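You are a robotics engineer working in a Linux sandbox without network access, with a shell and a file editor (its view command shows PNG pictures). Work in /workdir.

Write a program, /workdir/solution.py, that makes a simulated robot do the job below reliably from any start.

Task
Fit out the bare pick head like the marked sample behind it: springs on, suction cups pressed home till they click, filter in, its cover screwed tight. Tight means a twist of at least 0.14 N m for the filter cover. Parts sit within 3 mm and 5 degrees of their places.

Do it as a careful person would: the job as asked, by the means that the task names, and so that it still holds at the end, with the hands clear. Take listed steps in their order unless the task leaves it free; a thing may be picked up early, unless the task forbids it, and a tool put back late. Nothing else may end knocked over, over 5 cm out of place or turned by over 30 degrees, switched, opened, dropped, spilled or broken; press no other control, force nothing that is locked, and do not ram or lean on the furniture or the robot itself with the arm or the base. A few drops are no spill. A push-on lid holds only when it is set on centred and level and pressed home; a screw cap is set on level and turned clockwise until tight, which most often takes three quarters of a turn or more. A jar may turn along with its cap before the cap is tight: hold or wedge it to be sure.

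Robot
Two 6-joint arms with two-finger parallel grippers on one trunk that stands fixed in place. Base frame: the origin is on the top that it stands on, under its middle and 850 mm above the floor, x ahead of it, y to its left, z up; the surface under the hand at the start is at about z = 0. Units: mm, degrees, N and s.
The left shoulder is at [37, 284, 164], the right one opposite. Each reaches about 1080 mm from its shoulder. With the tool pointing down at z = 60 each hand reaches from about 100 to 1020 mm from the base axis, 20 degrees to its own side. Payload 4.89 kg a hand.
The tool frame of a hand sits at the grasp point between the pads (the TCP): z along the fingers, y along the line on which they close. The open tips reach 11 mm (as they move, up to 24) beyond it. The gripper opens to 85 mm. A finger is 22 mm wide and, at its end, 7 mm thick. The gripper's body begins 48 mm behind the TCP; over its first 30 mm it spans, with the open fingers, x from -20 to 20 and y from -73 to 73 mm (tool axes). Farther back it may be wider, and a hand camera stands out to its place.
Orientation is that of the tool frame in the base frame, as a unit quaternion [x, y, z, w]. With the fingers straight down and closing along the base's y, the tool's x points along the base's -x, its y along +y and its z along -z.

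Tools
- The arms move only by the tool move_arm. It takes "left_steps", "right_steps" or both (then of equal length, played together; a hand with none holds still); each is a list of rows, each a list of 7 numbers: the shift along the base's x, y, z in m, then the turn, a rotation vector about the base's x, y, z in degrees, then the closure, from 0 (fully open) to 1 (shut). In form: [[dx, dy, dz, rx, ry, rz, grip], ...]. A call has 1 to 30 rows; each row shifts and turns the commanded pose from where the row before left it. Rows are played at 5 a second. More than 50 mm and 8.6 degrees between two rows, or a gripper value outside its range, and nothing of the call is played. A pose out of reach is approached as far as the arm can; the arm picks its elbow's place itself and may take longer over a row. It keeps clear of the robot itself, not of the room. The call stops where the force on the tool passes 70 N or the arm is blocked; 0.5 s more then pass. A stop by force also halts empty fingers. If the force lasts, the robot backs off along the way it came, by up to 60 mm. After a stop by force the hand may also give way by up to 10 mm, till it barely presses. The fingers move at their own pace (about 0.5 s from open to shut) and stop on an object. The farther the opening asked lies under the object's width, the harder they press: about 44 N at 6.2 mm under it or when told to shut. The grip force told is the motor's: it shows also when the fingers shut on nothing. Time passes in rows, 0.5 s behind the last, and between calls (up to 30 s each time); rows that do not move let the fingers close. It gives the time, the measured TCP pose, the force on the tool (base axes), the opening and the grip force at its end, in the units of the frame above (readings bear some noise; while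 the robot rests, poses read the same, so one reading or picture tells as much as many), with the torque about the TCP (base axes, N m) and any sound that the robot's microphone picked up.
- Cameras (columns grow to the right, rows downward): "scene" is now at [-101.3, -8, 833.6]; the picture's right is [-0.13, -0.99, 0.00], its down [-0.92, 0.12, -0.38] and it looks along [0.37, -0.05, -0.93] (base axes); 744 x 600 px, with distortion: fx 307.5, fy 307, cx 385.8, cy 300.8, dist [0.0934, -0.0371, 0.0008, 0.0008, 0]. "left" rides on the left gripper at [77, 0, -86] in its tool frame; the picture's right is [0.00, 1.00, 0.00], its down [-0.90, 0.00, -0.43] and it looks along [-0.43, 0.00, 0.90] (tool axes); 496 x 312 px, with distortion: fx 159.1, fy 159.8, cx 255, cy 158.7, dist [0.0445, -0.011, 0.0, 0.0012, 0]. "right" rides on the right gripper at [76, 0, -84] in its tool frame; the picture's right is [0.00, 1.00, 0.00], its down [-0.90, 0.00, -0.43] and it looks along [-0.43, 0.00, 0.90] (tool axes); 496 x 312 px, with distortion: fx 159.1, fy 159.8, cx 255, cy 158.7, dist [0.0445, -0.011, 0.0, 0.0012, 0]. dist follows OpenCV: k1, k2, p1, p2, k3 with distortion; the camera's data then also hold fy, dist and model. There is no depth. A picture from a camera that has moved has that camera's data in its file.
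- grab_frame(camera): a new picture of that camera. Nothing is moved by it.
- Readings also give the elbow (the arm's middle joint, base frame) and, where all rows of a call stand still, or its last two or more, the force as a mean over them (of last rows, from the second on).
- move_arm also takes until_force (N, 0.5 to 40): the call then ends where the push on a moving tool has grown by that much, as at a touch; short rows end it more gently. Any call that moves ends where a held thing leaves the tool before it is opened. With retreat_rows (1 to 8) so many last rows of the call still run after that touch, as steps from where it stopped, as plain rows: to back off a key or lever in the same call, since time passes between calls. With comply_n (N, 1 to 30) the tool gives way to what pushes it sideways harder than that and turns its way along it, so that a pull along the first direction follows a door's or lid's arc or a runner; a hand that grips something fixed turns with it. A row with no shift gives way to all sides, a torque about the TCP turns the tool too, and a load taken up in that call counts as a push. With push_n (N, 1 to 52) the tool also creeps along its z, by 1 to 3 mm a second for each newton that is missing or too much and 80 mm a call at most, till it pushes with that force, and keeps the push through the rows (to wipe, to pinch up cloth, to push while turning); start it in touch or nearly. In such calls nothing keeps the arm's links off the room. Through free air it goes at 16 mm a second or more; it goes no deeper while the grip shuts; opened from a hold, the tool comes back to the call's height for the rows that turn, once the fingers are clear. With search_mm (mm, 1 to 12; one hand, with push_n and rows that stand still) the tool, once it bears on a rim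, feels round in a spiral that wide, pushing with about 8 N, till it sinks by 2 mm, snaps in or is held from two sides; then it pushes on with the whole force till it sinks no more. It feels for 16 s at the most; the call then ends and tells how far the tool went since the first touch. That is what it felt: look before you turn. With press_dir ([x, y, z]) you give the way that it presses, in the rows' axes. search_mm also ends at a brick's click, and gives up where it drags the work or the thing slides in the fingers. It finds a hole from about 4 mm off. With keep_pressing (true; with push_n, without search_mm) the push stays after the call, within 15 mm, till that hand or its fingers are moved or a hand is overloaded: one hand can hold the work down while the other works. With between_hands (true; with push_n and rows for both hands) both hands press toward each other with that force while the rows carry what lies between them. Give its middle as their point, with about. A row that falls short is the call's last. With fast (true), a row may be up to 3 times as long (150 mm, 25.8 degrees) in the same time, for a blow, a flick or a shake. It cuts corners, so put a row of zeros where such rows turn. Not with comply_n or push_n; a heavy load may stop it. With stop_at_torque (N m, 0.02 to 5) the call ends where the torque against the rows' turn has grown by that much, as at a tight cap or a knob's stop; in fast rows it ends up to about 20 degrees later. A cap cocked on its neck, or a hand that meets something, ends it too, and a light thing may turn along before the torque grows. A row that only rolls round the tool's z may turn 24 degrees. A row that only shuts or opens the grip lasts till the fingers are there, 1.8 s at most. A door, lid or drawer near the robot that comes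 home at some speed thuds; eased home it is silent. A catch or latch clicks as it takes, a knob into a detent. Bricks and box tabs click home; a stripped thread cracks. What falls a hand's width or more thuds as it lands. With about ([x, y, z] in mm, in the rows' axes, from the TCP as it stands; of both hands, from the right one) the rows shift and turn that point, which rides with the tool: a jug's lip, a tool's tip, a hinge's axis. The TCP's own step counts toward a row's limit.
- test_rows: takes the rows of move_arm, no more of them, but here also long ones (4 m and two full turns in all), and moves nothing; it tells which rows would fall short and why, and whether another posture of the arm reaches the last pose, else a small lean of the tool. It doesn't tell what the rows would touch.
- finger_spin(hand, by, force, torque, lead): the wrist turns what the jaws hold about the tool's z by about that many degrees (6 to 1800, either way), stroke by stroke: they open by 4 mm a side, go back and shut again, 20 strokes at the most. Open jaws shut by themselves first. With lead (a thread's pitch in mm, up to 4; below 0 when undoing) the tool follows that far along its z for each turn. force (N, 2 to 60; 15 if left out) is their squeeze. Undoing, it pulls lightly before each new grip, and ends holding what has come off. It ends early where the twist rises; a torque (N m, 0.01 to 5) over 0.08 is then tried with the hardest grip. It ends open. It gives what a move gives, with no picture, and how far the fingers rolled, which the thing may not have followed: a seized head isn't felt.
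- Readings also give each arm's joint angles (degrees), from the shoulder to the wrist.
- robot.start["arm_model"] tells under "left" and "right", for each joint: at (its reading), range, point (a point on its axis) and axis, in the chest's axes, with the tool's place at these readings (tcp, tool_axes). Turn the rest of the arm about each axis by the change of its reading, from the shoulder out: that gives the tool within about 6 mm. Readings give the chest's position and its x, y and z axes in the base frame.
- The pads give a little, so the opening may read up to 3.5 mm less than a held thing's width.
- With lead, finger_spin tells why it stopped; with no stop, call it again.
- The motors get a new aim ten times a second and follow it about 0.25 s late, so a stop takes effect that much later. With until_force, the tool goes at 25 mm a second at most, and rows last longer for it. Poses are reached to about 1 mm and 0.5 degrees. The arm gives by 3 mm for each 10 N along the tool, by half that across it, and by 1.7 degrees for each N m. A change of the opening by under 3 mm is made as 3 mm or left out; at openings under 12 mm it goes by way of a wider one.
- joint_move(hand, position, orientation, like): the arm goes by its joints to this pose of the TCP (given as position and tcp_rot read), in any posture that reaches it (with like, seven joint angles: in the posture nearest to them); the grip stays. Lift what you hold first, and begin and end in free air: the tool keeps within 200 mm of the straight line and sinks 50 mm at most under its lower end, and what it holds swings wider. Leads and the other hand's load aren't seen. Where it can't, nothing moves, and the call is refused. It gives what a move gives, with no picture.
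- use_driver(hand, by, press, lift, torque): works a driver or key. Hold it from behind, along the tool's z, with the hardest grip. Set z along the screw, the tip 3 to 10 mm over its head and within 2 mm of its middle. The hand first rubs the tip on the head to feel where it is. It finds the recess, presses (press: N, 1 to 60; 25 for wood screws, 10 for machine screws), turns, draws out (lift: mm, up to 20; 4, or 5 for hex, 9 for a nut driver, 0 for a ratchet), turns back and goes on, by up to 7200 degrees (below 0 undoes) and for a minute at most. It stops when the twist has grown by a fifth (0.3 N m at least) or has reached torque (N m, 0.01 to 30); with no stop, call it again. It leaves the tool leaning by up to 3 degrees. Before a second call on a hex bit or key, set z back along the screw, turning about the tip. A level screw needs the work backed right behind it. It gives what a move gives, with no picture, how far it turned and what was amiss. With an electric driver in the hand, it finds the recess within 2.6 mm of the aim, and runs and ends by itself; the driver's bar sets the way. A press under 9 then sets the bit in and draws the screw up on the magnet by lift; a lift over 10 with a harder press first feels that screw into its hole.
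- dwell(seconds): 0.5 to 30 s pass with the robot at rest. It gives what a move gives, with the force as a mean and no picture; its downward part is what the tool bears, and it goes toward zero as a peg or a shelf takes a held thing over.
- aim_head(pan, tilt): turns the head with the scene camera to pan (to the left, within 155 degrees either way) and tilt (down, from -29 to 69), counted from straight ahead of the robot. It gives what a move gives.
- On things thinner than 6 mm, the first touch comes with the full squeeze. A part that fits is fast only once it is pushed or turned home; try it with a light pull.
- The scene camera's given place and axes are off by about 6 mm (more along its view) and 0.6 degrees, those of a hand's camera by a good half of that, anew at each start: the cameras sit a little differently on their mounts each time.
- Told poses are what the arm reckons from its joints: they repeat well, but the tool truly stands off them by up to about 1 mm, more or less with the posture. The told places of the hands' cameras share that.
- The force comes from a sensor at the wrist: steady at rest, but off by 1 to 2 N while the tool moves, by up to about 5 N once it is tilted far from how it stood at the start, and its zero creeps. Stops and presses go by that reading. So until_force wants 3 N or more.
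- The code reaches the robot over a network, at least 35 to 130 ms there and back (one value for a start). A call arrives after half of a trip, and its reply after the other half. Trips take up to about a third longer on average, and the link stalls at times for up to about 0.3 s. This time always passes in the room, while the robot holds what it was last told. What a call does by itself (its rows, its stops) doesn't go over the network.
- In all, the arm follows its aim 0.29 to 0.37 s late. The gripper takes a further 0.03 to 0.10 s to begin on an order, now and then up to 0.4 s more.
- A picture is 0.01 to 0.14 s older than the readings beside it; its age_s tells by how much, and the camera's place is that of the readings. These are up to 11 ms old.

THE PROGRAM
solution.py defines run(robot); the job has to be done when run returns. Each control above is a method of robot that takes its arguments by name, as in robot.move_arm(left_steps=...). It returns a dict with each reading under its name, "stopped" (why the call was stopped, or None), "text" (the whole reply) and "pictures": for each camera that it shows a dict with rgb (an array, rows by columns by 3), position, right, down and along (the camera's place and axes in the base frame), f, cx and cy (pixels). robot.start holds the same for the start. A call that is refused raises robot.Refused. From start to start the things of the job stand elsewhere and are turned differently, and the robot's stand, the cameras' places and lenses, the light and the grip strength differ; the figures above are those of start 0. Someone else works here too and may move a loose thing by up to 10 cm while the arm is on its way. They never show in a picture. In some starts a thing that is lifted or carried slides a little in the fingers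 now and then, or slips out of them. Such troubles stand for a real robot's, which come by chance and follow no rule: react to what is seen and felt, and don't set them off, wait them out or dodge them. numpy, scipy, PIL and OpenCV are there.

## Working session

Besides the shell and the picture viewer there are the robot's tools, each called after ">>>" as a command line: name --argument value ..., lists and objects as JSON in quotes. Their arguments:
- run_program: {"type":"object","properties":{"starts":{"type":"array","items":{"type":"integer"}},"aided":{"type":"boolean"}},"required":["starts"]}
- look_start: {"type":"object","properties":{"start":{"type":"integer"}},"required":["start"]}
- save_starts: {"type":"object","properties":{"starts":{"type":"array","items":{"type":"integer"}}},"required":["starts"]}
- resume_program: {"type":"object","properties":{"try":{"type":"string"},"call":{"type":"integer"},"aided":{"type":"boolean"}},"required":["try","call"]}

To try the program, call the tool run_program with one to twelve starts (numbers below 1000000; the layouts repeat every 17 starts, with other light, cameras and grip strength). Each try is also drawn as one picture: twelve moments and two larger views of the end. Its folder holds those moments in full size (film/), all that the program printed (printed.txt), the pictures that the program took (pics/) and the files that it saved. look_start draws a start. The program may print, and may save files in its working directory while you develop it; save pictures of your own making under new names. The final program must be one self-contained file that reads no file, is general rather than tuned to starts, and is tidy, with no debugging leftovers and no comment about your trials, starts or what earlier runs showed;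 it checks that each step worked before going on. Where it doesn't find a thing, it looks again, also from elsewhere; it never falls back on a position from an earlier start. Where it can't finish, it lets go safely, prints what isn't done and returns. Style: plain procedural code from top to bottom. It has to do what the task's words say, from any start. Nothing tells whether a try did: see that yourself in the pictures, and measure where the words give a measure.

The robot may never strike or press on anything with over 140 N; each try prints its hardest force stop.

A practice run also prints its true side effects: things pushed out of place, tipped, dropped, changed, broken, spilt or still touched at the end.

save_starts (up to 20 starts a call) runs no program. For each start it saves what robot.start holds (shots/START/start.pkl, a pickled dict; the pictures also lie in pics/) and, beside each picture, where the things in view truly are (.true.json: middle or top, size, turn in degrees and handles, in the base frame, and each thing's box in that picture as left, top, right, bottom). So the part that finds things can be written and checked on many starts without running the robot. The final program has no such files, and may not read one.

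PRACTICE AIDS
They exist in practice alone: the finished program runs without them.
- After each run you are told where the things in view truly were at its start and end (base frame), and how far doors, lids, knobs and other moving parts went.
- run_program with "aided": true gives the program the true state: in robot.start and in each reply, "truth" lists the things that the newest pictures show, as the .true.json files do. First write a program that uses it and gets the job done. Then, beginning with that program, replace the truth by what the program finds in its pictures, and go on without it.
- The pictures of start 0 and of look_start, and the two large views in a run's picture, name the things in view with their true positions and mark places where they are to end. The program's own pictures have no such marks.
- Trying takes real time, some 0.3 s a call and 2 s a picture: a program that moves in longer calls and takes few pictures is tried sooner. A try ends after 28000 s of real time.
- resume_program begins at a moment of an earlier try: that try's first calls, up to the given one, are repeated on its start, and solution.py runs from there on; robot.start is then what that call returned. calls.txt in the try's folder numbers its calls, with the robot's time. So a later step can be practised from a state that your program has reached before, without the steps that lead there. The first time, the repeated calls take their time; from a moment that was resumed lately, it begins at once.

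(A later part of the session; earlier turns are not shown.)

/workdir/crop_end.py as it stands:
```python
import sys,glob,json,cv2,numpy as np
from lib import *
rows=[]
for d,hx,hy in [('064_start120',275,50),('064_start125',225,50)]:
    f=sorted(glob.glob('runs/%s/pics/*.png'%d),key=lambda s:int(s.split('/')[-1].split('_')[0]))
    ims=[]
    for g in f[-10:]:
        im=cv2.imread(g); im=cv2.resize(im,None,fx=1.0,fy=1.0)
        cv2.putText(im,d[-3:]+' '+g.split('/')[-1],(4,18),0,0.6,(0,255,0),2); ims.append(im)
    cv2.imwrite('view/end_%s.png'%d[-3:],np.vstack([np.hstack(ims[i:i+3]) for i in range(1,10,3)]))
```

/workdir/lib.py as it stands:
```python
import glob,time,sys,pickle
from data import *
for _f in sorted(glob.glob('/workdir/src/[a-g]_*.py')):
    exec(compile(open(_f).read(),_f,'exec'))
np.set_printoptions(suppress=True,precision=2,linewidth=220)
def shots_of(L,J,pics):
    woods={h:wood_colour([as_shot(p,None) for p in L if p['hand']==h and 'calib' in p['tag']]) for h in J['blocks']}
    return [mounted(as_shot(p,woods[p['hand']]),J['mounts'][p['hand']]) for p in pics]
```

>>> run_program --starts '[128,129,130,131,132,133,134,135]'

```text
start 128: the program ran to its end; ended at 589 s after 366 calls; force stops 0; side effects: none; picture: runs/065_start128/film.png
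truly, at the start (base frame, mm): spindle spring middle [303.0, 339.0, 23.0], turned -21.0 degrees; spindle spring middle [311.0, 292.0, 23.0], turned -104.0 degrees; spindle spring middle [299.0, 248.0, 23.0], turned -104.0 degrees; filter cartridge middle [154.0, 132.0, 13.0], turned -140.0 degrees; suction cup middle [179.0, -7.0, 10.0], turned -94.0 degrees; suction cup middle [191.0, -197.0, 10.0], turned -68.0 degrees; suction cup middle [190.0, -115.0, 10.0], turned -111.0 degrees; filter cover middle [283.0, -167.0, 19.0], turned -100.0 degrees; tarnished contact middle [465.0, -41.0, 5.0], turned -95.0 degrees; tarnished contact middle [465.0, -75.0, 5.0], turned 80.0 degrees; main switch middle [528.0, -245.0, 66.0], turned to 90.0 degrees (shut 0.0, open 90.0); copper contact middle [675.0, -19.0, 7.0], turned -91.0 degrees; yellow rework tray middle [450.0, -90.0, 14.0], turned -90.0 degrees; tarnished contact middle [430.0, -107.0, 5.0], turned -90.0 degrees; start button middle [462.0, -245.0, 62.0], slid to -0.0 (shut 0.0, open 4.0); copper contact middle [500.0, 505.0, 5.0], turned -90.0 degrees
truly, at the end (base frame, mm): spindle spring middle [275.0, 128.0, 43.0], turned -96.0 degrees; spindle spring middle [275.0, 76.0, 43.0], turned -164.0 degrees; spindle spring middle [275.0, 23.0, 43.0], turned -164.0 degrees; filter cartridge middle [275.0, -29.0, 48.0], turned -156.0 degrees; suction cup middle [275.0, 76.0, 68.0], turned -109.0 degrees; suction cup middle [275.0, 128.0, 68.0], turned -42.0 degrees; suction cup middle [275.0, 24.0, 68.0], turned -99.0 degrees; filter cover middle [275.0, -28.0, 48.0], turned -83.0 degrees; parts scale tare button middle [394.0, -945.0, 19.0], slid to -0.0 (shut 0.0, open 2.0); parts scale middle [480.0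, -890.0, 9.0], turned -90.0 degrees
truly, parts that move: main switch turns from 0 (shut) to 90 (open) degrees: 90 at the start, 90 to 90 on the way, 90 at the end; start button slides from 0 (shut) to 4 (open) mm: -0 at the start, -0 to -0 on the way, -0 at the end; parts scale tare button slides from 0 (shut) to 2 (open) mm: -0 at the start, -0 to -0 on the way, -0 at the end; stop button slides from 0 (shut) to 4 (open) mm: -0 at the start, -0 to -0 on the way, -0 at the end; speed dial turns from -60 (shut) to 60 (open) degrees: 0 at the start, 0 to 0 on the way, 0 at the end; zero button slides from 0 (shut) to 4 (open) mm: -0 at the start, -0 to -0 on the way, -0 at the end; direction switch turns from -45 (shut) to 45 (open) degrees: 45 at the start, 45 to 45 on the way, 45 at the end; emergency stop slides from 0 (shut) to 8 (open) mm: 0 at the start, 0 to 0 on the way, 0 at the end

start 129: the program ran to its end; ended at 601 s after 362 calls; force stops 0; side effects: none; picture: runs/065_start129/film.png
truly, at the start (base frame, mm): spindle spring middle [203.0, 246.0, 15.0], turned -108.0 degrees; spindle spring middle [290.0, 269.0, 23.0], turned -90.0 degrees; spindle spring middle [289.0, 224.0, 23.0], turned -90.0 degrees; filter cartridge middle [51.0, 109.0, 13.0], turned 48.0 degrees; suction cup middle [348.0, -201.0, 10.0], turned -104.0 degrees; suction cup middle [91.0, -106.0, 10.0], turned 2.0 degrees; suction cup middle [271.0, -241.0, 10.0], turned -127.0 degrees; filter cover middle [352.0, -147.0, 19.0], turned -65.0 degrees; main switch middle [528.0, -295.0, 66.0], turned to 90.0 degrees (shut 0.0, open 90.0); start button middle [462.0, -295.0, 62.0], slid to -0.0 (shut 0.0, open 4.0); speed dial middle [528.0,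 -375.0, 66.0], turned to 0.0 degrees (shut -60.0, open 60.0); stop button middle [462.0, -375.0, 62.0], slid to -0.0 (shut 0.0, open 4.0); tarnished contact middle [438.0, -189.0, 5.0], turned 86.0 degrees; yellow rework tray middle [450.0, -140.0, 14.0], turned -90.0 degrees; tarnished contact middle [465.0, -125.0, 5.0], turned 80.0 degrees; tarnished contact middle [430.0, -157.0, 5.0], turned -90.0 degrees
truly, at the end (base frame, mm): spindle spring middle [275.0, -26.0, 43.0], turned -19.0 degrees; filter cartridge middle [275.0, -79.0, 48.0], turned 2.0 degrees; suction cup middle [275.0, -26.0, 68.0], turned -105.0 degrees; suction cup middle [275.0, 26.0, 68.0], turned -102.0 degrees; suction cup middle [275.0, 78.0, 68.0], turned -91.0 degrees; filter cover middle [275.0, -78.0, 48.0], turned -27.0 degrees; emergency stop middle [460.0, -560.0, 78.0], slid to 0.0 (shut 0.0, open 8.0); parts scale tare button middle [394.0, -995.0, 19.0], slid to -0.0 (shut 0.0, open 2.0)
truly, parts that move: main switch turns from 0 (shut) to 90 (open) degrees: 90 at the start, 90 to 90 on the way, 90 at the end; start button slides from 0 (shut) to 4 (open) mm: -0 at the start, -0 to -0 on the way, -0 at the end; speed dial turns from -60 (shut) to 60 (open) degrees: 0 at the start, 0 to 0 on the way, 0 at the end; stop button slides from 0 (shut) to 4 (open) mm: -0 at the start, -0 to -0 on the way, -0 at the end; emergency stop slides from 0 (shut) to 8 (open) mm: 0 at the start, 0 to 0 on the way, 0 at the end; zero button slides from 0 (shut) to 4 (open) mm: -0 at the start, -0 to -0 on the way, -0 at the end; direction switch turns from -45 (shut) to 45 (open) degrees: 45 at the start, 45 to 45 on the way, 45 at the end; hood lamp switch turns from 0 (shut) to 90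 (open) degrees: 90 at the start, 90 to 90 on the way, 90 at the end

start 130: the program ran to its end; ended at 635 s after 393 calls; force stops 0; side effects: none; picture: runs/065_start130/film.png
truly, at the start (base frame, mm): spindle spring middle [239.0, 421.0, 7.0], turned 28.0 degrees; spindle spring middle [271.0, 335.0, 23.0], turned -60.0 degrees; spindle spring middle [294.0, 296.0, 23.0], turned -60.0 degrees; filter cartridge middle [83.0, 265.0, 13.0], turned 22.0 degrees; suction cup middle [197.0, 33.0, 10.0], turned -53.0 degrees; suction cup middle [334.0, -179.0, 10.0], turned -81.0 degrees; suction cup middle [93.0, -142.0, 10.0], turned 44.0 degrees; filter cover middle [292.0, -114.0, 19.0], turned -112.0 degrees; copper contact middle [440.0, 553.0, 5.0], turned -84.0 degrees; copper contact middle [440.0, 521.0, 5.0], turned 86.0 degrees; copper contact middle [470.0, 556.0, 5.0], turned -80.0 degrees; copper contact middle [470.0, 521.0, 5.0], turned 85.0 degrees; blue parts tray middle [470.0, 505.0, 14.0], turned -90.0 degrees; copper contact middle [440.0, 490.0, 5.0], turned -92.0 degrees; copper contact middle [500.0, 555.0, 5.0], turned -90.0 degrees; copper contact middle [500.0, 521.0, 5.0], turned 81.0 degrees
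truly, at the end (base frame, mm): spindle spring middle [275.0, 73.0, 43.0], turned -164.0 degrees; spindle spring middle [275.0, 125.0, 43.0], turned -149.0 degrees; spindle spring middle [275.0, 177.0, 43.0], turned -121.0 degrees; filter cartridge middle [274.0, 21.0, 48.0], turned 23.0 degrees; suction cup middle [275.0, 74.0, 68.0], turned -81.0 degrees; suction cup middle [275.0, 178.0, 68.0], turned -46.0 degrees; suction cup middle [275.0, 126.0, 68.0], turned -44.0 degrees; filter cover middle [275.0, 22.0, 48.0], turned -92.0 degrees; parts scale tare button middle [394.0, -895.0, 19.0], slid to -0.0 (shut 0.0, open 2.0); steel parts dish middle [260.0, -1040.0, 21.0], turned -90.0 degrees; parts scale middle [480.0, -840.0, 9.0], turned -90.0 degrees
truly, parts that move: start button slides from 0 (shut) to 4 (open) mm: -0 at the start, -0 to -0 on the way, -0 at the end; main switch turns from 0 (shut) to 90 (open) degrees: 90 at the start, 90 to 90 on the way, 90 at the end; stop button slides from 0 (shut) to 4 (open) mm: -0 at the start, -0 to -0 on the way, -0 at the end; speed dial turns from -60 (shut) to 60 (open) degrees: 0 at the start, 0 to 0 on the way, 0 at the end; direction switch turns from -45 (shut) to 45 (open) degrees: 45 at the start, 45 to 45 on the way, 45 at the end; zero button slides from 0 (shut) to 4 (open) mm: -0 at the start, -0 to -0 on the way, -0 at the end; emergency stop slides from 0 (shut) to 8 (open) mm: 0 at the start, 0 to 0 on the way, 0 at the end; hood lamp switch turns from 0 (shut) to 90 (open) degrees: 90 at the start, 90 to 90 on the way, 90 at the end

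start 131: the program ran to its end; ended at 553 s after 350 calls; force stops 0; side effects: none; picture: runs/065_start131/film.png
truly, at the start (base frame, mm): spindle spring middle [277.0, 654.0, 15.0], turned -159.0 degrees; spindle spring middle [269.0, 541.0, 23.0], turned -82.0 degrees; spindle spring middle [338.0, 392.0, 15.0], turned 104.0 degrees; filter cartridge middle [123.0, 685.0, 13.0], turned -32.0 degrees; suction cup middle [355.0, 229.0, 10.0], turned -175.0 degrees; suction cup middle [364.0, 120.0, 10.0], turned -115.0 degrees; suction cup middle [110.0, 4.0, 10.0], turned 95.0 degrees; filter cover middle [362.0, 45.0, 19.0], turned -145.0 degrees; start button middle [462.0, 5.0, 62.0], slid to -0.0 (shut 0.0, open 4.0); main switch middle [528.0, 5.0, 66.0], turned to 90.0 degrees (shut 0.0, open 90.0); stop button middle [462.0, -75.0, 62.0], slid to -0.0 (shut 0.0, open 4.0); speed dial middle [528.0, -75.0, 66.0], turned to 0.0 degrees (shut -60.0, open 60.0); tarnished contact middle [438.0, 111.0, 5.0], turned 86.0 degrees; tarnished contact middle [430.0, 143.0, 5.0], turned -90.0 degrees; yellow rework tray middle [450.0, 160.0, 14.0], turned -90.0 degrees; zero button middle [462.0, -155.0, 62.0], slid to -0.0 (shut 0.0, open 4.0)
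truly, at the end (base frame, mm): spindle spring middle [276.0, 326.0, 43.0], turned -174.0 degrees; spindle spring middle [275.0, 378.0, 43.0], turned -82.0 degrees; spindle spring middle [275.0, 274.0, 43.0], turned 1.0 degrees; filter cartridge middle [275.0, 222.0, 48.0], turned 162.0 degrees; suction cup middle [275.0, 274.0, 68.0], turned 137.0 degrees; suction cup middle [275.0, 326.0, 68.0], turned -91.0 degrees; suction cup middle [275.0, 378.0, 68.0], turned -46.0 degrees; filter cover middle [275.0, 222.0, 48.0], turned -153.0 degrees; steel parts dish middle [260.0, -840.0, 21.0], turned -90.0 degrees; parts scale tare button middle [394.0, -695.0, 19.0], slid to -0.0 (shut 0.0, open 2.0); peg board middle [269.0, 541.0, 9.0], turned -82.0 degrees
truly, parts that move: start button slides from 0 (shut) to 4 (open) mm: -0 at the start, -0 to -0 on the way, -0 at the end; main switch turns from 0 (shut) to 90 (open) degrees: 90 at the start, 90 to 90 on the way, 90 at the end; stop button slides from 0 (shut) to 4 (open) mm: -0 at the start, -0 to -0 on the way, -0 at the end; speed dial turns from -60 (shut) to 60 (open) degrees: 0 at the start, 0 to 0 on the way, 0 at the end; zero button slides from 0 (shut) to 4 (open) mm: -0 at the start, -0 to -0 on the way, -0 at the end; emergency stop slides from 0 (shut) to 8 (open) mm: 0 at the start, 0 to 0 on the way, 0 at the end; direction switch turns from -45 (shut) to 45 (open) degrees: 45 at the start, 45 to 45 on the way, 45 at the end; hood lamp switch turns from 0 (shut) to 90 (open) degrees: 90 at the start, 90 to 90 on the way, 90 at the end

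start 132: the program ran to its end; ended at 673 s after 469 calls; force stops 0; side effects: none; picture: runs/065_start132/film.png
truly, at the start (base frame, mm): spindle spring middle [83.0, 246.0, 23.0], turned -54.0 degrees; spindle spring middle [121.0, 222.0, 23.0], turned 21.0 degrees; spindle spring middle [149.0, 157.0, 23.0], turned 46.0 degrees; filter cartridge middle [243.0, 254.0, 13.0], turned 32.0 degrees; suction cup middle [151.0, -6.0, 10.0], turned -87.0 degrees; suction cup middle [99.0, -58.0, 10.0], turned -81.0 degrees; suction cup middle [128.0, -220.0, 10.0], turned 144.0 degrees; filter cover middle [340.0, -44.0, 19.0], turned 48.0 degrees; main switch middle [528.0, -195.0, 66.0], turned to 90.0 degrees (shut 0.0, open 90.0); start button middle [462.0, -195.0, 62.0], slid to -0.0 (shut 0.0, open 4.0); speed dial middle [528.0, -275.0, 66.0], turned to 0.0 degrees (shut -60.0, open 60.0); tarnished contact middle [465.0, -25.0, 5.0], turned 80.0 degrees; yellow rework tray middle [450.0, -40.0, 14.0], turned -90.0 degrees; tarnished contact middle [438.0, -89.0, 5.0], turned 86.0 degrees; tarnished contact middle [430.0, -57.0, 5.0], turned -90.0 degrees; tarnished contact middle [465.0, 9.0, 5.0], turned -95.0 degrees
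truly, at the end (base frame, mm): spindle spring middle [275.0, 73.0, 43.0], turned -37.0 degrees; spindle spring middle [275.0, 125.0, 43.0], turned -5.0 degrees; spindle spring middle [275.0, 177.0, 43.0], turned 30.0 degrees; filter cartridge middle [274.0, 22.0, 48.0], turned 16.0 degrees; suction cup middle [275.0, 178.0, 68.0], turned -75.0 degrees; suction cup middle [275.0, 126.0, 68.0], turned -164.0 degrees; suction cup middle [275.0, 74.0, 68.0], turned -138.0 degrees; filter cover middle [275.0, 22.0, 48.0], turned 96.0 degrees; parts scale tare button middle [394.0, -895.0, 19.0], slid to -0.0 (shut 0.0, open 2.0); steel parts dish middle [260.0, -1040.0, 21.0], turned -90.0 degrees; parts scale middle [480.0, -840.0, 9.0], turned -90.0 degrees
truly, parts that move: main switch turns from 0 (shut) to 90 (open) degrees: 90 at the start, 90 to 90 on the way, 90 at the end; start button slides from 0 (shut) to 4 (open) mm: -0 at the start, -0 to -0 on the way, -0 at the end; speed dial turns from -60 (shut) to 60 (open) degrees: 0 at the start, 0 to 0 on the way, 0 at the end; stop button slides from 0 (shut) to 4 (open) mm: -0 at the start, -0 to -0 on the way, -0 at the end; zero button slides from 0 (shut) to 4 (open) mm: -0 at the start, -0 to -0 on the way, -0 at the end; emergency stop slides from 0 (shut) to 8 (open) mm: 0 at the start, 0 to 0 on the way, 0 at the end; direction switch turns from -45 (shut) to 45 (open) degrees: 45 at the start, 45 to 45 on the way, 45 at the end; hood lamp switch turns from 0 (shut) to 90 (open) degrees: 90 at the start, 90 to 90 on the way, 90 at the end
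the cup is not in the fingers; trying again

start 133: the program ran to its end; ended at 558 s after 366 calls; force stops 0; side effects: none; picture: runs/065_start133/film.png
truly, at the start (base frame, mm): spindle spring middle [172.0, 270.0, 23.0], turned -123.0 degrees; spindle spring middle [148.0, 232.0, 23.0], turned -123.0 degrees; spindle spring middle [166.0, 90.0, 15.0], turned -158.0 degrees; filter cartridge middle [193.0, 44.0, 13.0], turned 63.0 degrees; suction cup middle [135.0, -126.0, 10.0], turned -115.0 degrees; suction cup middle [125.0, -192.0, 10.0], turned -119.0 degrees; suction cup middle [248.0, -331.0, 10.0], turned -106.0 degrees; filter cover middle [304.0, -260.0, 19.0], turned 117.0 degrees; speed dial middle [528.0, -375.0, 66.0], turned to 0.0 degrees (shut -60.0, open 60.0); main switch middle [528.0, -295.0, 66.0], turned to 90.0 degrees (shut 0.0, open 90.0); direction switch middle [528.0, -455.0, 66.0], turned to 45.0 degrees (shut -45.0, open 45.0); stop button middle [462.0, -375.0, 62.0], slid to -0.0 (shut 0.0, open 4.0); start button middle [462.0, -295.0, 62.0], slid to -0.0 (shut 0.0, open 4.0); zero button middle [462.0, -455.0, 62.0], slid to -0.0 (shut 0.0, open 4.0); hood lamp switch middle [528.0, -560.0, 66.0], turned to 90.0 degrees (shut 0.0, open 90.0); copper contact middle [500.0, 354.0, 5.0], turned 81.0 degrees
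truly, at the end (base frame, mm): spindle spring middle [275.0, 26.0, 43.0], turned -152.0 degrees; spindle spring middle [275.0, 78.0, 43.0], turned 132.0 degrees; spindle spring middle [275.0, -26.0, 43.0], turned 177.0 degrees; filter cartridge middle [275.0, -78.0, 48.0], turned 48.0 degrees; suction cup middle [275.0, 78.0, 68.0], turned -118.0 degrees; suction cup middle [275.0, 26.0, 68.0], turned -120.0 degrees; suction cup middle [275.0, -26.0, 68.0], turned -31.0 degrees; filter cover middle [275.0, -78.0, 48.0], turned 158.0 degrees; emergency stop middle [460.0, -560.0, 78.0], slid to 0.0 (shut 0.0, open 8.0); parts scale tare button middle [394.0, -995.0, 19.0], slid to -0.0 (shut 0.0, open 2.0)
truly, parts that move: speed dial turns from -60 (shut) to 60 (open) degrees: 0 at the start, 0 to 0 on the way, 0 at the end; main switch turns from 0 (shut) to 90 (open) degrees: 90 at the start, 90 to 90 on the way, 90 at the end; direction switch turns from -45 (shut) to 45 (open) degrees: 45 at the start, 45 to 45 on the way, 45 at the end; stop button slides from 0 (shut) to 4 (open) mm: -0 at the start, -0 to -0 on the way, -0 at the end; start button slides from 0 (shut) to 4 (open) mm: -0 at the start, -0 to -0 on the way, -0 at the end; zero button slides from 0 (shut) to 4 (open) mm: -0 at the start, -0 to -0 on the way, -0 at the end; hood lamp switch turns from 0 (shut) to 90 (open) degrees: 90 at the start, 90 to 90 on the way, 90 at the end; parts scale tare button slides from 0 (shut) to 2 (open) mm: -0 at the start, -0 to -0 on the way, -0 at the end

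start 134: the program ran to its end; ended at 762 s after 476 calls; force stops 0; side effects: none; picture: runs/065_start134/film.png
truly, at the start (base frame, mm): spindle spring middle [202.0, 300.0, 23.0], turned -74.0 degrees; spindle spring middle [214.0, 257.0, 23.0], turned -74.0 degrees; spindle spring middle [248.0, 197.0, 23.0], turned -111.0 degrees; filter cartridge middle [113.0, 80.0, 13.0], turned -54.0 degrees; suction cup middle [161.0, -201.0, 10.0], turned -95.0 degrees; suction cup middle [276.0, -282.0, 10.0], turned -61.0 degrees; suction cup middle [332.0, -337.0, 10.0], turned 34.0 degrees; filter cover middle [178.0, -101.0, 19.0], turned -66.0 degrees; main switch middle [528.0, -295.0, 66.0], turned to 90.0 degrees (shut 0.0, open 90.0); start button middle [462.0, -295.0, 62.0], slid to -0.0 (shut 0.0, open 4.0); speed dial middle [528.0, -375.0, 66.0], turned to 0.0 degrees (shut -60.0, open 60.0); stop button middle [462.0, -375.0, 62.0], slid to -0.0 (shut 0.0, open 4.0); tarnished contact middle [438.0, -189.0, 5.0], turned 86.0 degrees; direction switch middle [528.0, -455.0, 66.0], turned to 45.0 degrees (shut -45.0, open 45.0); zero button middle [462.0, -455.0, 62.0], slid to -0.0 (shut 0.0, open 4.0); yellow rework tray middle [450.0, -140.0, 14.0], turned -90.0 degrees
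truly, at the end (base frame, mm): spindle spring middle [275.0, 25.0, 43.0], turned -103.0 degrees; spindle spring middle [275.0, -27.0, 43.0], turned 149.0 degrees; spindle spring middle [275.0, 78.0, 43.0], turned -139.0 degrees; filter cartridge middle [274.0, -79.0, 48.0], turned -26.0 degrees; suction cup middle [275.0, 26.0, 68.0], turned -89.0 degrees; suction cup middle [275.0, -26.0, 68.0], turned -136.0 degrees; suction cup middle [275.0, 78.0, 68.0], turned 93.0 degrees; filter cover middle [275.0, -78.0, 48.0], turned -60.0 degrees; emergency stop middle [460.0, -560.0, 78.0], slid to 0.0 (shut 0.0, open 8.0); parts scale tare button middle [394.0, -995.0, 19.0], slid to -0.0 (shut 0.0, open 2.0)
truly, parts that move: main switch turns from 0 (shut) to 90 (open) degrees: 90 at the start, 90 to 90 on the way, 90 at the end; start button slides from 0 (shut) to 4 (open) mm: -0 at the start, -0 to -0 on the way, -0 at the end; speed dial turns from -60 (shut) to 60 (open) degrees: 0 at the start, 0 to 0 on the way, 0 at the end; stop button slides from 0 (shut) to 4 (open) mm: -0 at the start, -0 to -0 on the way, -0 at the end; direction switch turns from -45 (shut) to 45 (open) degrees: 45 at the start, 45 to 45 on the way, 45 at the end; zero button slides from 0 (shut) to 4 (open) mm: -0 at the start, -0 to -0 on the way, -0 at the end; emergency stop slides from 0 (shut) to 8 (open) mm: 0 at the start, 0 to 0 on the way, 0 at the end; hood lamp switch turns from 0 (shut) to 90 (open) degrees: 90 at the start, 90 to 90 on the way, 90 at the end
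the cup is not in the fingers; trying again

start 135: the program ran to its end; ended at 703 s after 454 calls; force stops 0; side effects: none; picture: runs/065_start135/film.png
truly, at the start (base frame, mm): spindle spring middle [306.0, 283.0, 15.0], turned 60.0 degrees; spindle spring middle [189.0, 198.0, 23.0], turned 106.0 degrees; spindle spring middle [208.0, 145.0, 7.0], turned 173.0 degrees; suction cup middle [162.0, -79.0, 10.0], turned -67.0 degrees; suction cup middle [253.0, -189.0, 10.0], turned -104.0 degrees; suction cup middle [211.0, -335.0, 10.0], turned -92.0 degrees; filter cover middle [287.0, -243.0, 19.0], turned -109.0 degrees; main switch middle [478.0, -295.0, 66.0], turned to 90.0 degrees (shut 0.0, open 90.0); copper contact middle [450.0, 354.0, 5.0], turned 81.0 degrees; start button middle [412.0, -295.0, 62.0], slid to -0.0 (shut 0.0, open 4.0); speed dial middle [478.0, -375.0, 66.0], turned to 0.0 degrees (shut -60.0, open 60.0); copper contact middle [420.0, 354.0, 5.0], turned 97.0 degrees; copper contact middle [450.0, 388.0, 5.0], turned -95.0 degrees; copper contact middle [390.0, 356.0, 5.0], turned 81.0 degrees; copper contact middle [420.0, 389.0, 5.0], turned -81.0 degrees; blue parts tray middle [420.0, 405.0, 14.0], turned -90.0 degrees
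truly, at the end (base frame, mm): spindle spring middle [225.0, 77.0, 43.0], turned 78.0 degrees; spindle spring middle [225.0, -27.0, 43.0], turned 10.0 degrees; filter cartridge middle [225.0, -79.0, 48.0], turned 48.0 degrees; suction cup middle [225.0, 78.0, 68.0], turned -16.0 degrees; suction cup middle [225.0, -26.0, 68.0], turned -15.0 degrees; suction cup middle [225.0, 26.0, 68.0], turned -47.0 degrees; filter cover middle [225.0, -78.0, 48.0], turned -72.0 degrees; emergency stop middle [410.0, -560.0, 78.0], slid to 0.0 (shut 0.0, open 8.0); parts scale tare button middle [344.0, -995.0, 19.0], slid to -0.0 (shut 0.0, open 2.0); parts scale middle [430.0, -940.0, 9.0], turned -90.0 degrees; hood lamp switch middle [478.0, -560.0, 66.0], turned to 90.0 degrees (shut 0.0, open 90.0)
truly, parts that move: main switch turns from 0 (shut) to 90 (open) degrees: 90 at the start, 90 to 90 on the way, 90 at the end; start button slides from 0 (shut) to 4 (open) mm: -0 at the start, -0 to -0 on the way, -0 at the end; speed dial turns from -60 (shut) to 60 (open) degrees: 0 at the start, 0 to 0 on the way, 0 at the end; emergency stop slides from 0 (shut) to 8 (open) mm: 0 at the start, 0 to 0 on the way, 0 at the end; hood lamp switch turns from 0 (shut) to 90 (open) degrees: 90 at the start, 90 to 90 on the way, 90 at the end; stop button slides from 0 (shut) to 4 (open) mm: -0 at the start, -0 to -0 on the way, -0 at the end; direction switch turns from -45 (shut) to 45 (open) degrees: 45 at the start, 45 to 45 on the way, 45 at the end; zero button slides from 0 (shut) to 4 (open) mm: -0 at the start, -0 to -0 on the way, -0 at the end
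```

```bash
cd /workdir && sed -i "s/for d,hx,hy in .*/for d,hx,hy in [('065_start129',275,0),('065_start135',225,0)]:/" crop_end.py && python crop_end.py; grep -n "not in the fingers" -B14 -A6 solution.py | sed -n 1,60p; grep -n "check_grip(" solution.py; cat runs/065_start132/calls.txt | awk '{printf "%s:%s:%s ", $1,$2,substr($4,1,4)}' | fold -w 220
```

```text
1059-    return min((spot for spot in job.spots if spot.kind in (None, name) and not any(spot is each for each in passed)),
1060-               key=doubt, default=None)
1061-
1062-
1063-# ---------------------------------------------------------------- handling the parts
1064-
1065-def gripped(job, hand):
1066-    """Whether the fingers' opening fits the part that they should be holding."""
1067-    kind = KINDS[job.held.kind]
1068-    return kind.shut + 1.5 < job.reading[hand + "_grip_width"] < kind.width + 3.0
1069-
1070-
1071-def check_grip(job, hand):
1072-    if not gripped(job, hand):
1073:        raise Mishap(f"the {job.held.kind} is not in the fingers")
1074-
1075-
1076-def let_go(job, hand):
1077-    """Open the fingers and draw them up off the part."""
1078-    opening = KINDS[job.held.kind].wide
1079-    set_fingers(job, hand, opening)
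1071:def check_grip(job, hand):
1108:    check_grip(job, hand)
1111:    check_grip(job, hand)
1119:            check_grip(job, hand)
1135:    check_grip(job, hand)
1239:        check_grip(job, hand)
1:0.1:test 2:6.2:move 3:6.2:test 4:9.8:move 5:9.8:grab 6:9.9:test 7:13.6:move 8:13.7:grab 9:13.8:test 10:16.1:move 11:16.1:grab 12:16.2:test 13:18.3:move 14:18.4:grab 15:18.4:test 16:20.5:move 17:20.6:grab 18:20.6:test 1
9:21.8:move 20:21.8:grab 21:21.9:test 22:23.0:move 23:23.0:grab 24:23.1:test 25:25.2:move 26:25.3:grab 27:25.3:test 28:27.5:move 29:27.5:grab 30:27.6:test 31:29.7:move 32:29.7:grab 33:30.2:test 34:35.9:move 35:36.0:test 
36:42.7:move 37:43.6:move 38:43.7:grab 39:43.7:test 40:45.9:move 41:45.9:grab 42:46.0:test 43:48.1:move 44:48.2:grab 45:48.2:test 46:49.3:move 47:49.4:grab 48:49.5:test 49:50.6:move 50:50.6:grab 51:50.7:test 52:52.8:move
 53:52.9:grab 54:52.9:test 55:55.0:move 56:55.1:grab 57:55.1:test 58:57.3:move 59:57.3:grab 60:57.8:test 61:62.3:move 62:62.4:grab 63:62.5:test 64:64.2:move 65:64.2:grab 66:64.4:test 67:65.9:move 68:65.9:grab 69:66.1:tes
t 70:68.6:move 71:68.6:grab 72:68.8:test 73:70.7:move 74:70.7:grab 75:70.8:test 76:75.1:move 77:75.2:test 78:80.9:move 79:81.0:grab 80:81.1:test 81:83.0:move 82:83.1:grab 83:83.2:test 84:84.7:move 85:84.8:grab 86:84.9:te
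st 87:87.6:move 88:87.6:grab 89:87.8:test 90:89.7:move 91:89.7:grab 92:89.9:test 93:91.4:move 94:91.4:grab 95:91.5:test 96:91.6:test 97:91.7:test 98:91.7:test 99:91.8:test 100:91.8:test 101:91.9:test 102:93.8:move 103:93
.9:grab 104:94.0:test 105:95.7:move 106:95.7:grab 107:95.8:test 108:95.9:test 109:96.0:test 110:96.0:test 111:96.1:test 112:96.1:test 113:96.3:test 114:98.2:move 115:98.2:grab 116:105.0:test 117:107.9:move 118:108.0:grab
 119:108.7:test 120:111.8:move 121:111.9:grab 122:115.9:move 123:117.0:move 124:118.3:move 125:119.4:move 126:119.6:test 127:121.7:move 128:121.8:grab 129:122.7:move 130:123.6:move 131:124.5:move 132:125.4:move 133:126.4
:move 134:133.1:move 135:134.5:move 136:136.0:move 137:136.9:move 138:138.4:move 139:139.3:move 140:140.4:move 141:142.0:move 142:143.3:move 143:143.4:test 144:144.9:move 145:145.0:grab 146:145.2:test 147:147.3:move 148:
147.3:grab 149:147.6:test 150:149.3:move 151:149.3:grab 152:150.0:test 153:152.1:move 154:152.2:grab 155:153.1:move 156:157.1:move 157:158.2:move 158:159.5:move 159:160.6:move 160:160.8:test 161:163.7:move 162:163.7:grab
 163:164.7:move 164:165.6:move 165:166.5:move 166:167.4:move 167:168.3:move 168:175.0:move 169:176.6:move 170:177.9:move 171:178.9:move 172:180.2:move 173:181.2:move 174:182.3:move 175:183.8:move 176:185.1:move 177:185.3
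:test 178:186.8:move 179:186.8:grab 180:187.0:test 181:189.9:move 182:190.0:grab 183:190.2:test 184:191.9:move 185:192.0:grab 186:192.5:test 187:192.5:test 188:192.6:test 189:197.3:move 190:197.4:grab 191:198.3:move 192:
202.3:move 193:203.4:move 194:204.7:move 195:205.8:move 196:205.9:test 197:211.4:move 198:211.5:grab 199:212.4:move 200:213.3:move 201:214.2:move 202:215.2:move 203:216.1:move 204:217.0:move 205:217.9:move 206:224.6:move
 207:226.1:move 208:227.4:move 209:228.3:move 210:229.7:move 211:230.6:move 212:231.7:move 213:233.2:move 214:234.5:move 215:234.7:test 216:237.4:move 217:237.4:grab 218:237.5:test 219:243.8:move 220:244.0:test 221:249.5
:move 222:249.5:grab 223:250.4:test 224:255.6:move 225:255.6:grab 226:259.8:move 227:261.6:move 228:262.9:move 229:264.1:move 230:264.2:test 231:266.7:move 232:266.8:grab 233:267.8:move 234:268.7:move 235:269.6:move 236:
270.5:move 237:271.4:move 238:272.3:move 239:273.2:move 240:276.8:move 241:279.5:move 242:281.0:move 243:282.5:move 244:283.8:move 245:284.0:test 246:285.5:move 247:285.6:grab 248:285.7:test 249:289.0:move 250:289.0:grab
 251:289.5:test 252:292.2:move 253:292.2:grab 254:296.4:move 255:297.6:move 256:298.7:move 257:300.2:move 258:301.5:move 259:301.6:test 260:304.3:move 261:304.4:test 262:306.1:move 263:306.2:grab 264:306.4:test 265:309.5
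:move 266:309.5:grab 267:309.7:test 268:311.6:move 269:311.6:grab 270:311.8:test 271:313.3:move 272:313.4:grab 273:313.6:test 274:316.1:move 275:316.1:grab 276:316.3:test 277:318.4:move 278:318.5:grab 279:318.5:test 280:
323.1:move 281:323.2:test 282:329.0:move 283:329.1:grab 284:329.2:test 285:331.0:move 286:331.0:grab 287:331.2:test 288:332.7:move 289:332.7:grab 290:332.9:test 291:336.0:move 292:336.1:grab 293:336.2:test 294:338.1:move
 295:338.2:grab 296:338.4:test 297:339.9:move 298:339.9:grab 299:340.1:test 300:340.2:test 301:340.2:test 302:340.3:test 303:340.3:test 304:340.4:test 305:340.5:test 306:342.4:move 307:342.5:grab 308:342.7:test 309:344.2
:move 310:344.2:grab 311:344.4:test 312:344.4:test 313:344.5:test 314:344.5:test 315:344.6:test 316:344.6:test 317:344.8:test 318:346.9:move 319:347.0:grab 320:352.8:test 321:356.7:move 322:356.8:test 323:362.8:move 324:
362.8:grab 325:363.3:test 326:370.0:move 327:371.1:move 328:371.2:grab 329:375.4:move 330:377.1:move 331:378.4:move 332:379.6:move 333:379.7:test 334:383.2:move 335:383.3:grab 336:384.2:move 337:385.1:move 338:386.0:move
 339:386.9:move 340:387.9:move 341:388.8:move 342:389.8:move 343:392.1:move 344:398.5:move 345:401.2:move 346:402.7:move 347:404.2:move 348:405.5:move 349:405.7:test 350:407.2:move 351:407.3:grab 352:407.4:test 353:410.4
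:move 354:410.5:grab 355:410.8:test 356:411.5:test 357:416.2:move 358:416.3:grab 359:420.6:move 360:422.4:move 361:423.7:move 362:424.8:move 363:425.1:test 364:430.5:move 365:433.6:move 366:434.8:move 367:436.3:move 368:
437.6:move 369:437.7:test 370:437.7:test 371:444.4:move 372:446.4:move 373:446.5:test 374:452.2:move 375:452.2:grab 376:452.8:test 377:457.7:move 378:457.8:grab 379:461.9:move 380:463.7:move 381:465.0:move 382:466.1:move
 383:466.3:test 384:468.2:move 385:468.2:grab 386:469.2:move 387:470.1:move 388:473.7:move 389:476.4:move 390:478.3:move 391:479.8:move 392:481.1:move 393:481.4:test 394:482.9:move 395:483.0:grab 396:483.1:test 397:485.8
:move 398:485.9:grab 399:486.4:test 400:488.5:move 401:488.6:grab 402:489.5:move 403:490.4:move 404:494.3:move 405:495.5:move 406:496.8:move 407:497.9:move 408:498.1:test 409:500.8:move 410:500.9:grab 411:501.8:move 412:
506.1:move 413:507.2:move 414:508.1:move 415:509.8:move 416:510.7:move 417:511.8:move 418:513.3:move 419:514.6:move 420:514.8:test 421:516.5:move 422:516.5:grab 423:516.6:test 424:523.3:move 425:524.6:move 426:524.8:test
 427:529.9:move 428:529.9:grab 429:530.5:test 430:534.0:move 431:534.1:grab 432:538.0:move 433:539.1:move 434:540.5:move 435:541.6:move 436:541.8:test 437:544.7:move 438:544.7:grab 439:545.7:move 440:551.8:move 441:553.1
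:move 442:554.6:move 443:555.9:move 444:556.1:test 445:557.6:move 446:557.6:grab 447:557.9:test 448:561.0:move 449:561.0:grab 450:562.0:move 451:564.5:move 452:606.4:fing 453:646.1:fing 454:647.2:move 455:648.3:move 456:
649.2:move 457:650.2:move 458:651.2:move 459:652.3:move 460:653.8:move 461:655.1:move 462:655.3:test 463:657.8:move 464:658.7:move 465:663.9:move 466:665.0:move 467:665.1:test 468:671.9:move 469:673.1:move 
```

View /workdir/view/end_129.png

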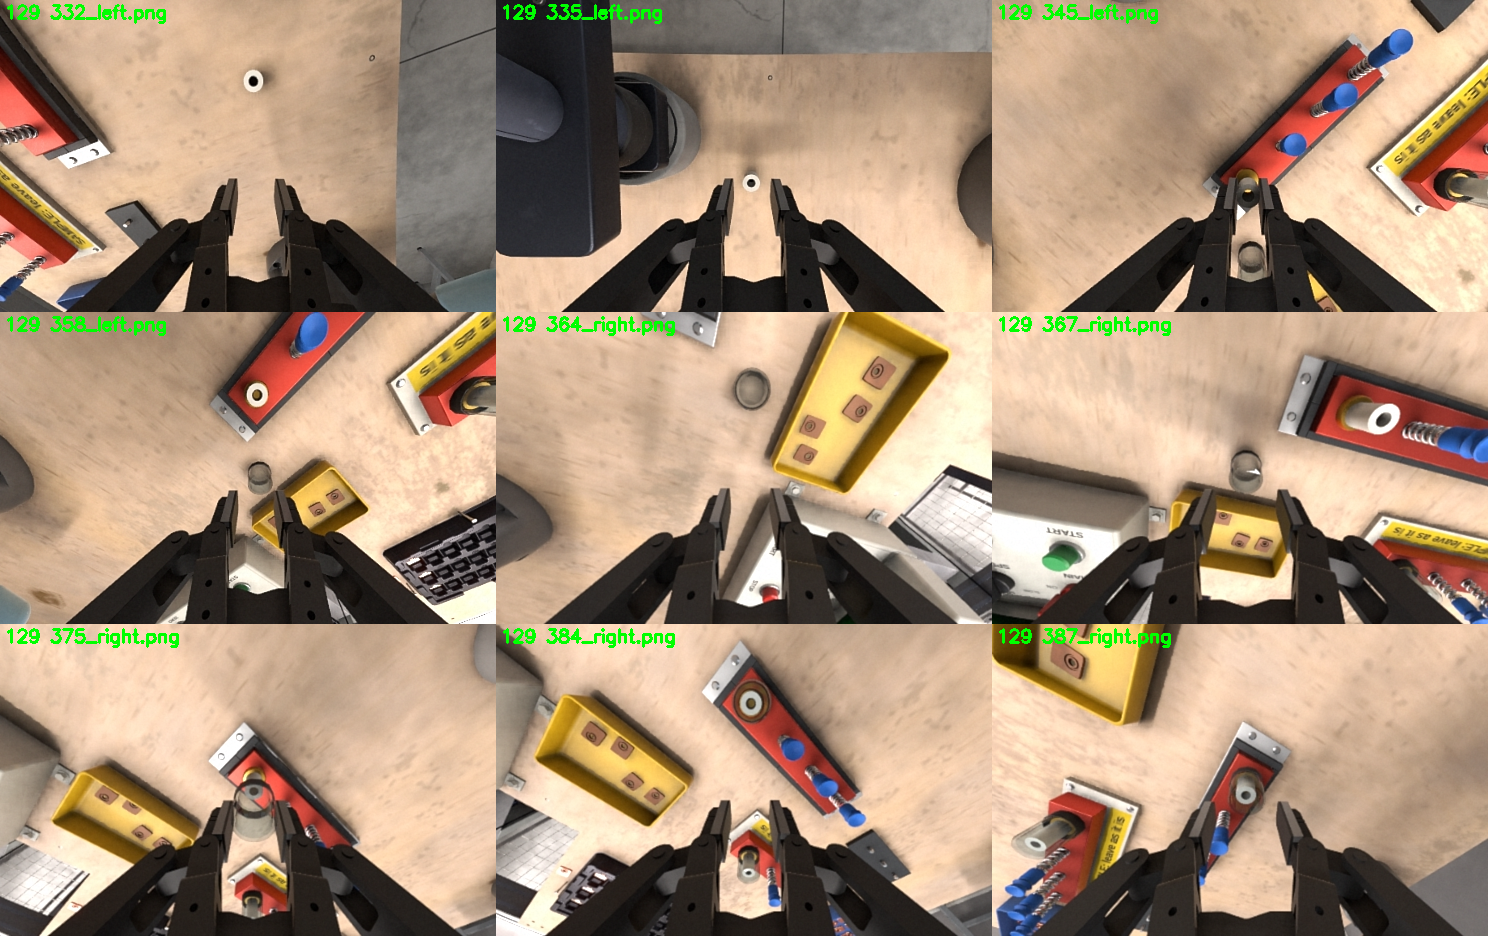

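View /workdir/view/end_135.png

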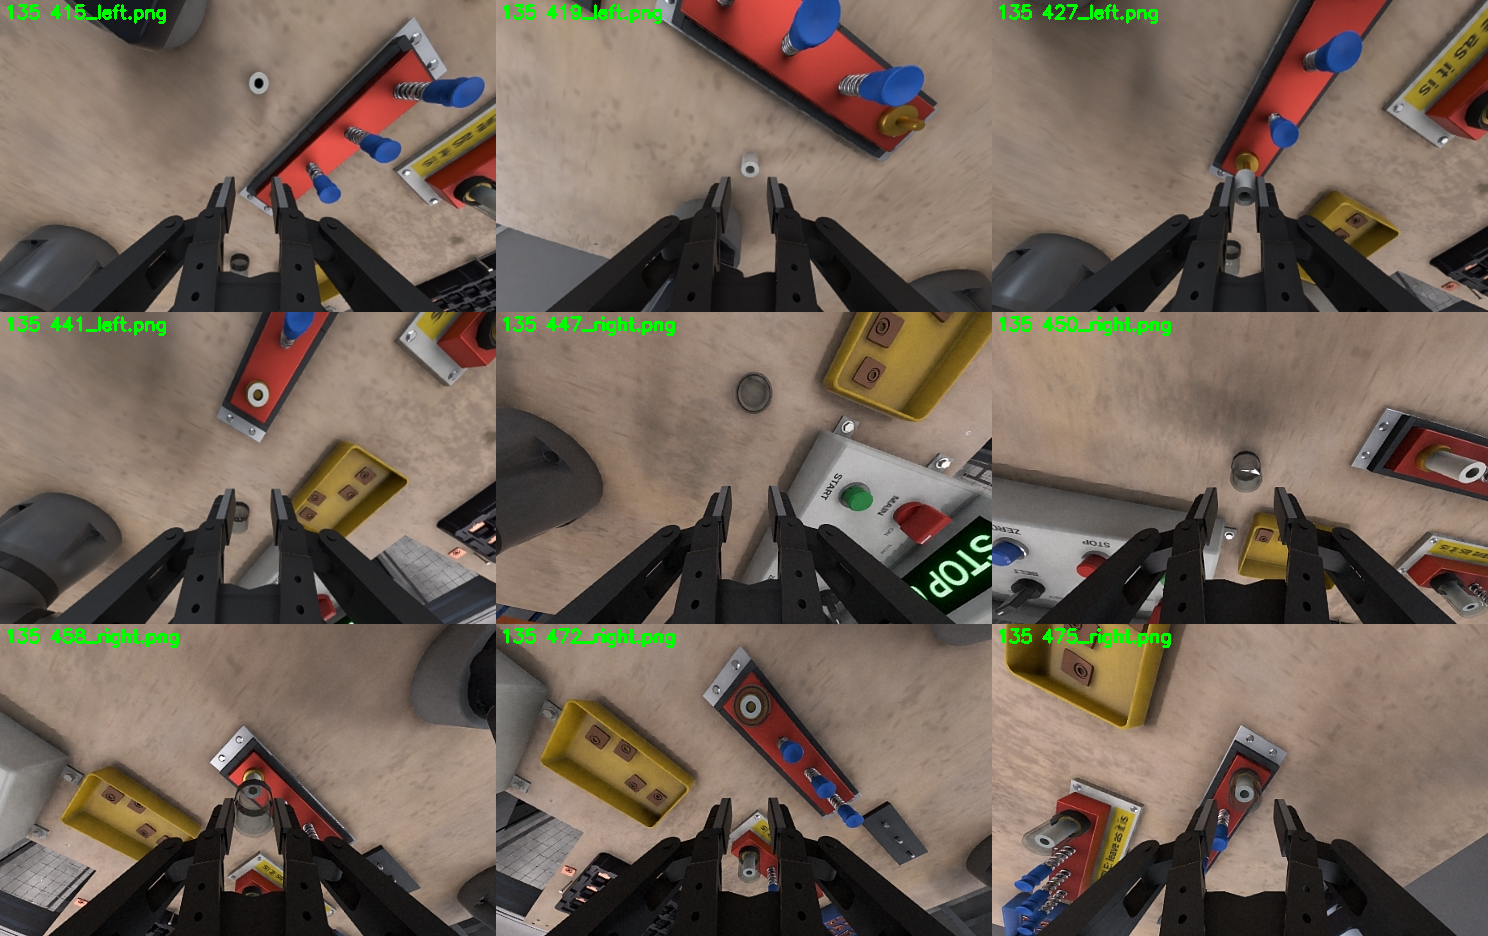

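```bash
cd /workdir && sed -n 1076,1140p solution.py; for r in 064_start121 064_start127 065_start134 064_start120; do echo "== $r"; cat runs/$r/calls.txt | awk '$1>150{printf "%s%s ", ($4=="grab_frame"? "\n[" $1 "]":""), ($4=="move_arm"? sprintf("%.1f",$2-p):($4=="test_rows"?"t":""));  p=$2}' | awk 'length($0)>28' | cut -c1-150; done
```

```text
def let_go(job, hand):
    """Open the fingers and draw them up off the part."""
    opening = KINDS[job.held.kind].wide
    set_fingers(job, hand, opening)
    job.held = None
    shift(job, hand, 12.0 * UP, opening, 4.0)
    shift(job, hand, 48.0 * UP, opening)


def pick(job, hand, spot, options):
    """Take the part at the spot by the first of the grasps that the arm can reach; tells whether there was one."""
    part = spot.part
    for _, (place, axes), held in options[:40]:
        kind = KINDS[held.kind]
        lowest = (hand_points(kind.wide) @ axes[2]).min()
        hover = place * [1, 1, 0] + max(place[2] + 45.0, 55.0 - lowest) * UP
        if travel(job, hand, (hover, axes), kind.wide, then=[(place, axes)]):
            break
    else:
        return False
    forget(job, spot)
    if not still_there(job, look(job, hand), part):
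        raise Mishap(f"the {part.kind} is no longer where it was")
    settle(job, hand, hover, kind.wide, 0.6)
    touched = shift(job, hand, place - hover, kind.wide, 3.0, until_force=5.0)
    if not touched and pose(job, hand)[0][2] > place[2] + 2.0:
        shift(job, hand, place - pose(job, hand)[0], kind.wide, 3.0, until_force=5.0)
    if pose(job, hand)[0][2] > place[2] + 3.0:
        shift(job, hand, hover - pose(job, hand)[0], kind.wide, 10.0)
        raise Mishap(f"the fingers met something on the way to the {part.kind}")
    set_fingers(job, hand, kind.shut)
    job.held = SimpleNamespace(kind=held.kind, middle=in_hand(part, *pose(job, hand)).middle, lean=held.lean)
    check_grip(job, hand)
    shift(job, hand, 14.0 * UP, kind.shut, 5.0)
    shift(job, hand, hover - pose(job, hand)[0], kind.shut)
    check_grip(job, hand)
    return True


def carry(job, hand, options, rise):
    """Bring the held part over the first of the poses that the arm can reach, and give that pose's place."""
    for _, (place, axes) in options[:40]:
        if travel(job, hand, (place + rise * UP, axes), KINDS[job.held.kind].shut, then=[(place, axes)]):
            check_grip(job, hand)
            return place
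    raise Mishap(f"the {job.held.kind} cannot be brought to its place")


def expect(job, name, place):
    """Note that a part of this kind has been left at about this place."""
    cells = job.grid[distance(job.grid, place) < KINDS[name].length / 2]
    job.spots.append(new_spot(place, cells, name == "cup", name))


def put_down(job, hand):
    """Put the held part at a free place on the bench."""
    held, kind = job.held, KINDS[job.held.kind]
    place = carry(job, hand, settings_on_bench(job, hand, held), 14.0)
    shift(job, hand, place - 7.0 * UP - pose(job, hand)[0], kind.shut, 1.5, until_force=3.5)
    check_grip(job, hand)
    expect(job, held.kind.removesuffix(ENDWISE), pose(job, hand)[0] + pose(job, hand)[1] @ held.middle)
    let_go(job, hand)


def draw_out(job, hand, spot):
== 064_start121
186.8 1.4 1.0 1.5 1.0 1.2 1.6 1.4 t 1.7 
[177] 1.0 1.0 1.0 1.1 7.0 1.6 1.5 1.0 1.5 1.1 1.2 1.6 1.4 t 1.6 
[210] 1.0 1.0 2.5 17.4 1.2 1.0 1.0 1.1 1.0 1.0 1.0 1.1 1.8 17.5 1.3 1.0 1.0 1.1 1.8 4.8 2.8 1.6 1.7 1.4 t 1.6 
[243] 1.0 4.3 1.2 1.2 1.6 1.4 t 2.0 t 1.7 
[307] 1.0 4.4 1.9 1.5 1.2 t 3.7 2.0 1.3 1.6 1.4 t 2.0 
[327] 1.1 1.0 1.0 1.0 1.2 1.0 1.1 4.2 1.9 1.4 1.2 t 2.1 
[341] 1.1 1.0 1.0 1.0 1.1 1.0 1.0 3.7 2.8 1.6 1.7 1.4 t 1.6 
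[362] 1.1 4.2 2.0 1.4 1.2 t 3.4 
[370] 1.0 2.8 5.6 2.8 1.7 1.6 1.5 t 1.7 
[386] 1.1 1.0 4.0 1.2 1.4 1.2 t 2.6 
[395] 1.0 2.2 4.5 1.5 1.0 1.4 1.0 1.2 1.6 1.5 t 1.6 
[414] 1.1 4.0 1.9 1.4 1.3 t 2.4 
[422] 1.0 1.1 6.2 1.2 1.6 1.5 t 1.6 
[434] 1.0 1.0 1.0 1.1 1.0 1.0 1.0 2.6   1.2 1.2 1.0 1.2 1.8 1.5 t 2.8 1.0 1.0 5.2 1.2 t 6.0 
== 064_start127
[151] 1.1 1.0 6.7 1.4 1.7 0.8 1.6 0.8 1.1 1.5 1.3 t 1.5 
[181] 0.9 0.9 0.9 0.9 0.9 0.8 0.9 6.7 1.5 1.4 0.9 1.6 0.9 1.0 1.5 1.3 t 1.5 
[208] 1.0 0.8 0.9 0.9 0.9 0.8 0.9 4.1 1.3 1.1 1.5 1.3 t 2.7 t 1.9 
[285] 0.9 0.9 0.9 0.9 0.8 0.9 0.9 2.2 4.8 2.7 1.5 1.5 1.2 t 1.5 
[307] 0.9 0.9 0.9 0.9 0.9 4.0 1.7 1.3 1.1 t 2.7 
[319] 0.9 0.9 0.9 0.9 0.8 0.9 0.9 2.3 7.4 2.7 1.5 1.5 1.3 t 1.6 
[341] 1.0 4.1 1.7 1.2 1.1 t 3.1 
[349] 0.9 0.9 0.9 0.9 3.5 2.7 1.5 1.5 1.3 t 1.5 
[377] 0.9 0.9 0.9 0.9 0.9 0.9 0.8 4.6 1.7 0.8 1.4 0.9 1.1 1.5 1.3 t 1.5 
[412] 1.7 0.9 6.1 1.1 1.5 1.3 t 1.5 
[424] 0.9 0.9 0.9 0.9 0.9 0.8 0.9 2.5   1.1 1.1 0.8 0.9 0.9 0.9 1.1 1.5 1.2 t 2.3 0.9 5.3 1.1 t 6.9 
== 065_start134
[170] 0.9 0.9 6.7 1.5 1.3 0.9 1.3 0.9 1.2 1.4 1.4 t 1.5 
[193] 1.0 4.1 1.1 1.3 1.1 t 3.9 
[201] 0.9 0.9 2.1 17.9 1.3 0.9 0.9 0.9 0.9 0.9 0.9 0.9 1.6 6.8 2.7 1.5 1.5 1.3 t 1.5 
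[228] 4.2 1.1 1.1 1.4 1.3 t 3.1 t 1.7 
[290] 1.8 0.9 0.8 0.9 1.0 4.1 1.7 1.3 1.0 t 2.5 
[302] 0.9 0.9 0.9 0.8 0.9 1.0 0.8 2.4 18.0 2.7 1.5 1.5 1.2 t 1.5 
[324] 4.3 1.7 1.3 1.1 t 4.5 3.0 1.1 1.5 1.3 t 6.7 1.3 t 5.3 
[346] 4.3 1.7 1.3 1.1 t 4.2 2.9 1.1 1.5 1.3 t 6.7 2.5 t 5.5 
[373] 0.9 2.5 2.2 2.7 1.5 1.7 1.3 t 1.6 
[399] 0.9 0.9 0.9 0.9 0.9 0.9 4.6 1.5 0.9 1.5 0.9 1.1 1.4 1.3 t 1.5 
[432] 0.9 0.9 0.9 0.9 0.9 0.9 0.9 6.1 1.0 1.5 1.3 t 1.5 
[449] 1.0 0.9 0.9 0.9 0.9 0.8 0.9 2.5   1.1 1.1 0.9 0.9 0.9 0.8 0.9 1.1 1.5 1.3 t 2.4 0.9 5.3 1.1 t 5.9 
== 064_start120
166.4 0.9 0.9 0.8 0.9 0.9 0.8 6.7 1.5 1.5 0.9 1.2 0.9 1.1 1.5 1.2 t 1.5 
[178] 0.9 3.9 1.7 1.2 1.1 t 4.5 
[186] 0.9 0.9 0.8 0.9 0.9 0.9 0.8 6.7 1.5 1.3 0.9 1.4 0.9 1.0 1.5 1.3 t 1.4 
[220] 0.9 2.4 17.3 1.0 0.9 0.9 0.8 0.9 0.9 0.8 0.9 1.6 17.3 1.0 0.9 0.9 0.9 0.8 0.9 0.9 0.9 1.7 17.3 1.1 0.8 0.9 0.9 0.8 0.9 0.9 0.8 1.6 17.3 1.2 0.9 
[346] 1.0 0.8 4.1 1.7 1.3 1.1 t 2.7 
[355] 0.9 2.2 2.9 2.7 1.5 1.4 1.3 t 1.5 
[378] 0.9 2.1 17.3 1.0 0.9 0.9 0.8 1.7 17.2 1.1 0.9 0.8 0.9 0.9 0.9 0.8 0.9 1.7 17.3 1.0 0.9 0.8 0.9 0.9 0.9 0.8 0.9 1.7 18.5 2.7 1.5 1.5 1.2 t 1.5 
[430] 0.9 0.9 0.9 0.9 0.8 0.9 0.9 2.2 4.7 2.7 1.5 1.4 1.3 t 1.5 
[459] 0.9 0.9 4.4 1.4 0.9 1.3 0.9 1.1 1.4 1.3 t 1.4 
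[488] 0.9 0.8 0.9 6.2 1.0 1.5 1.3 t 1.5 
[501] 0.9 0.9 0.9 0.8 0.9 0.9 0.8 2.5   1.1 1.0 0.9 0.9 0.9 1.0 1.5 1.3 t 2.5 0.8 5.1 1.0 t 6.5 
```

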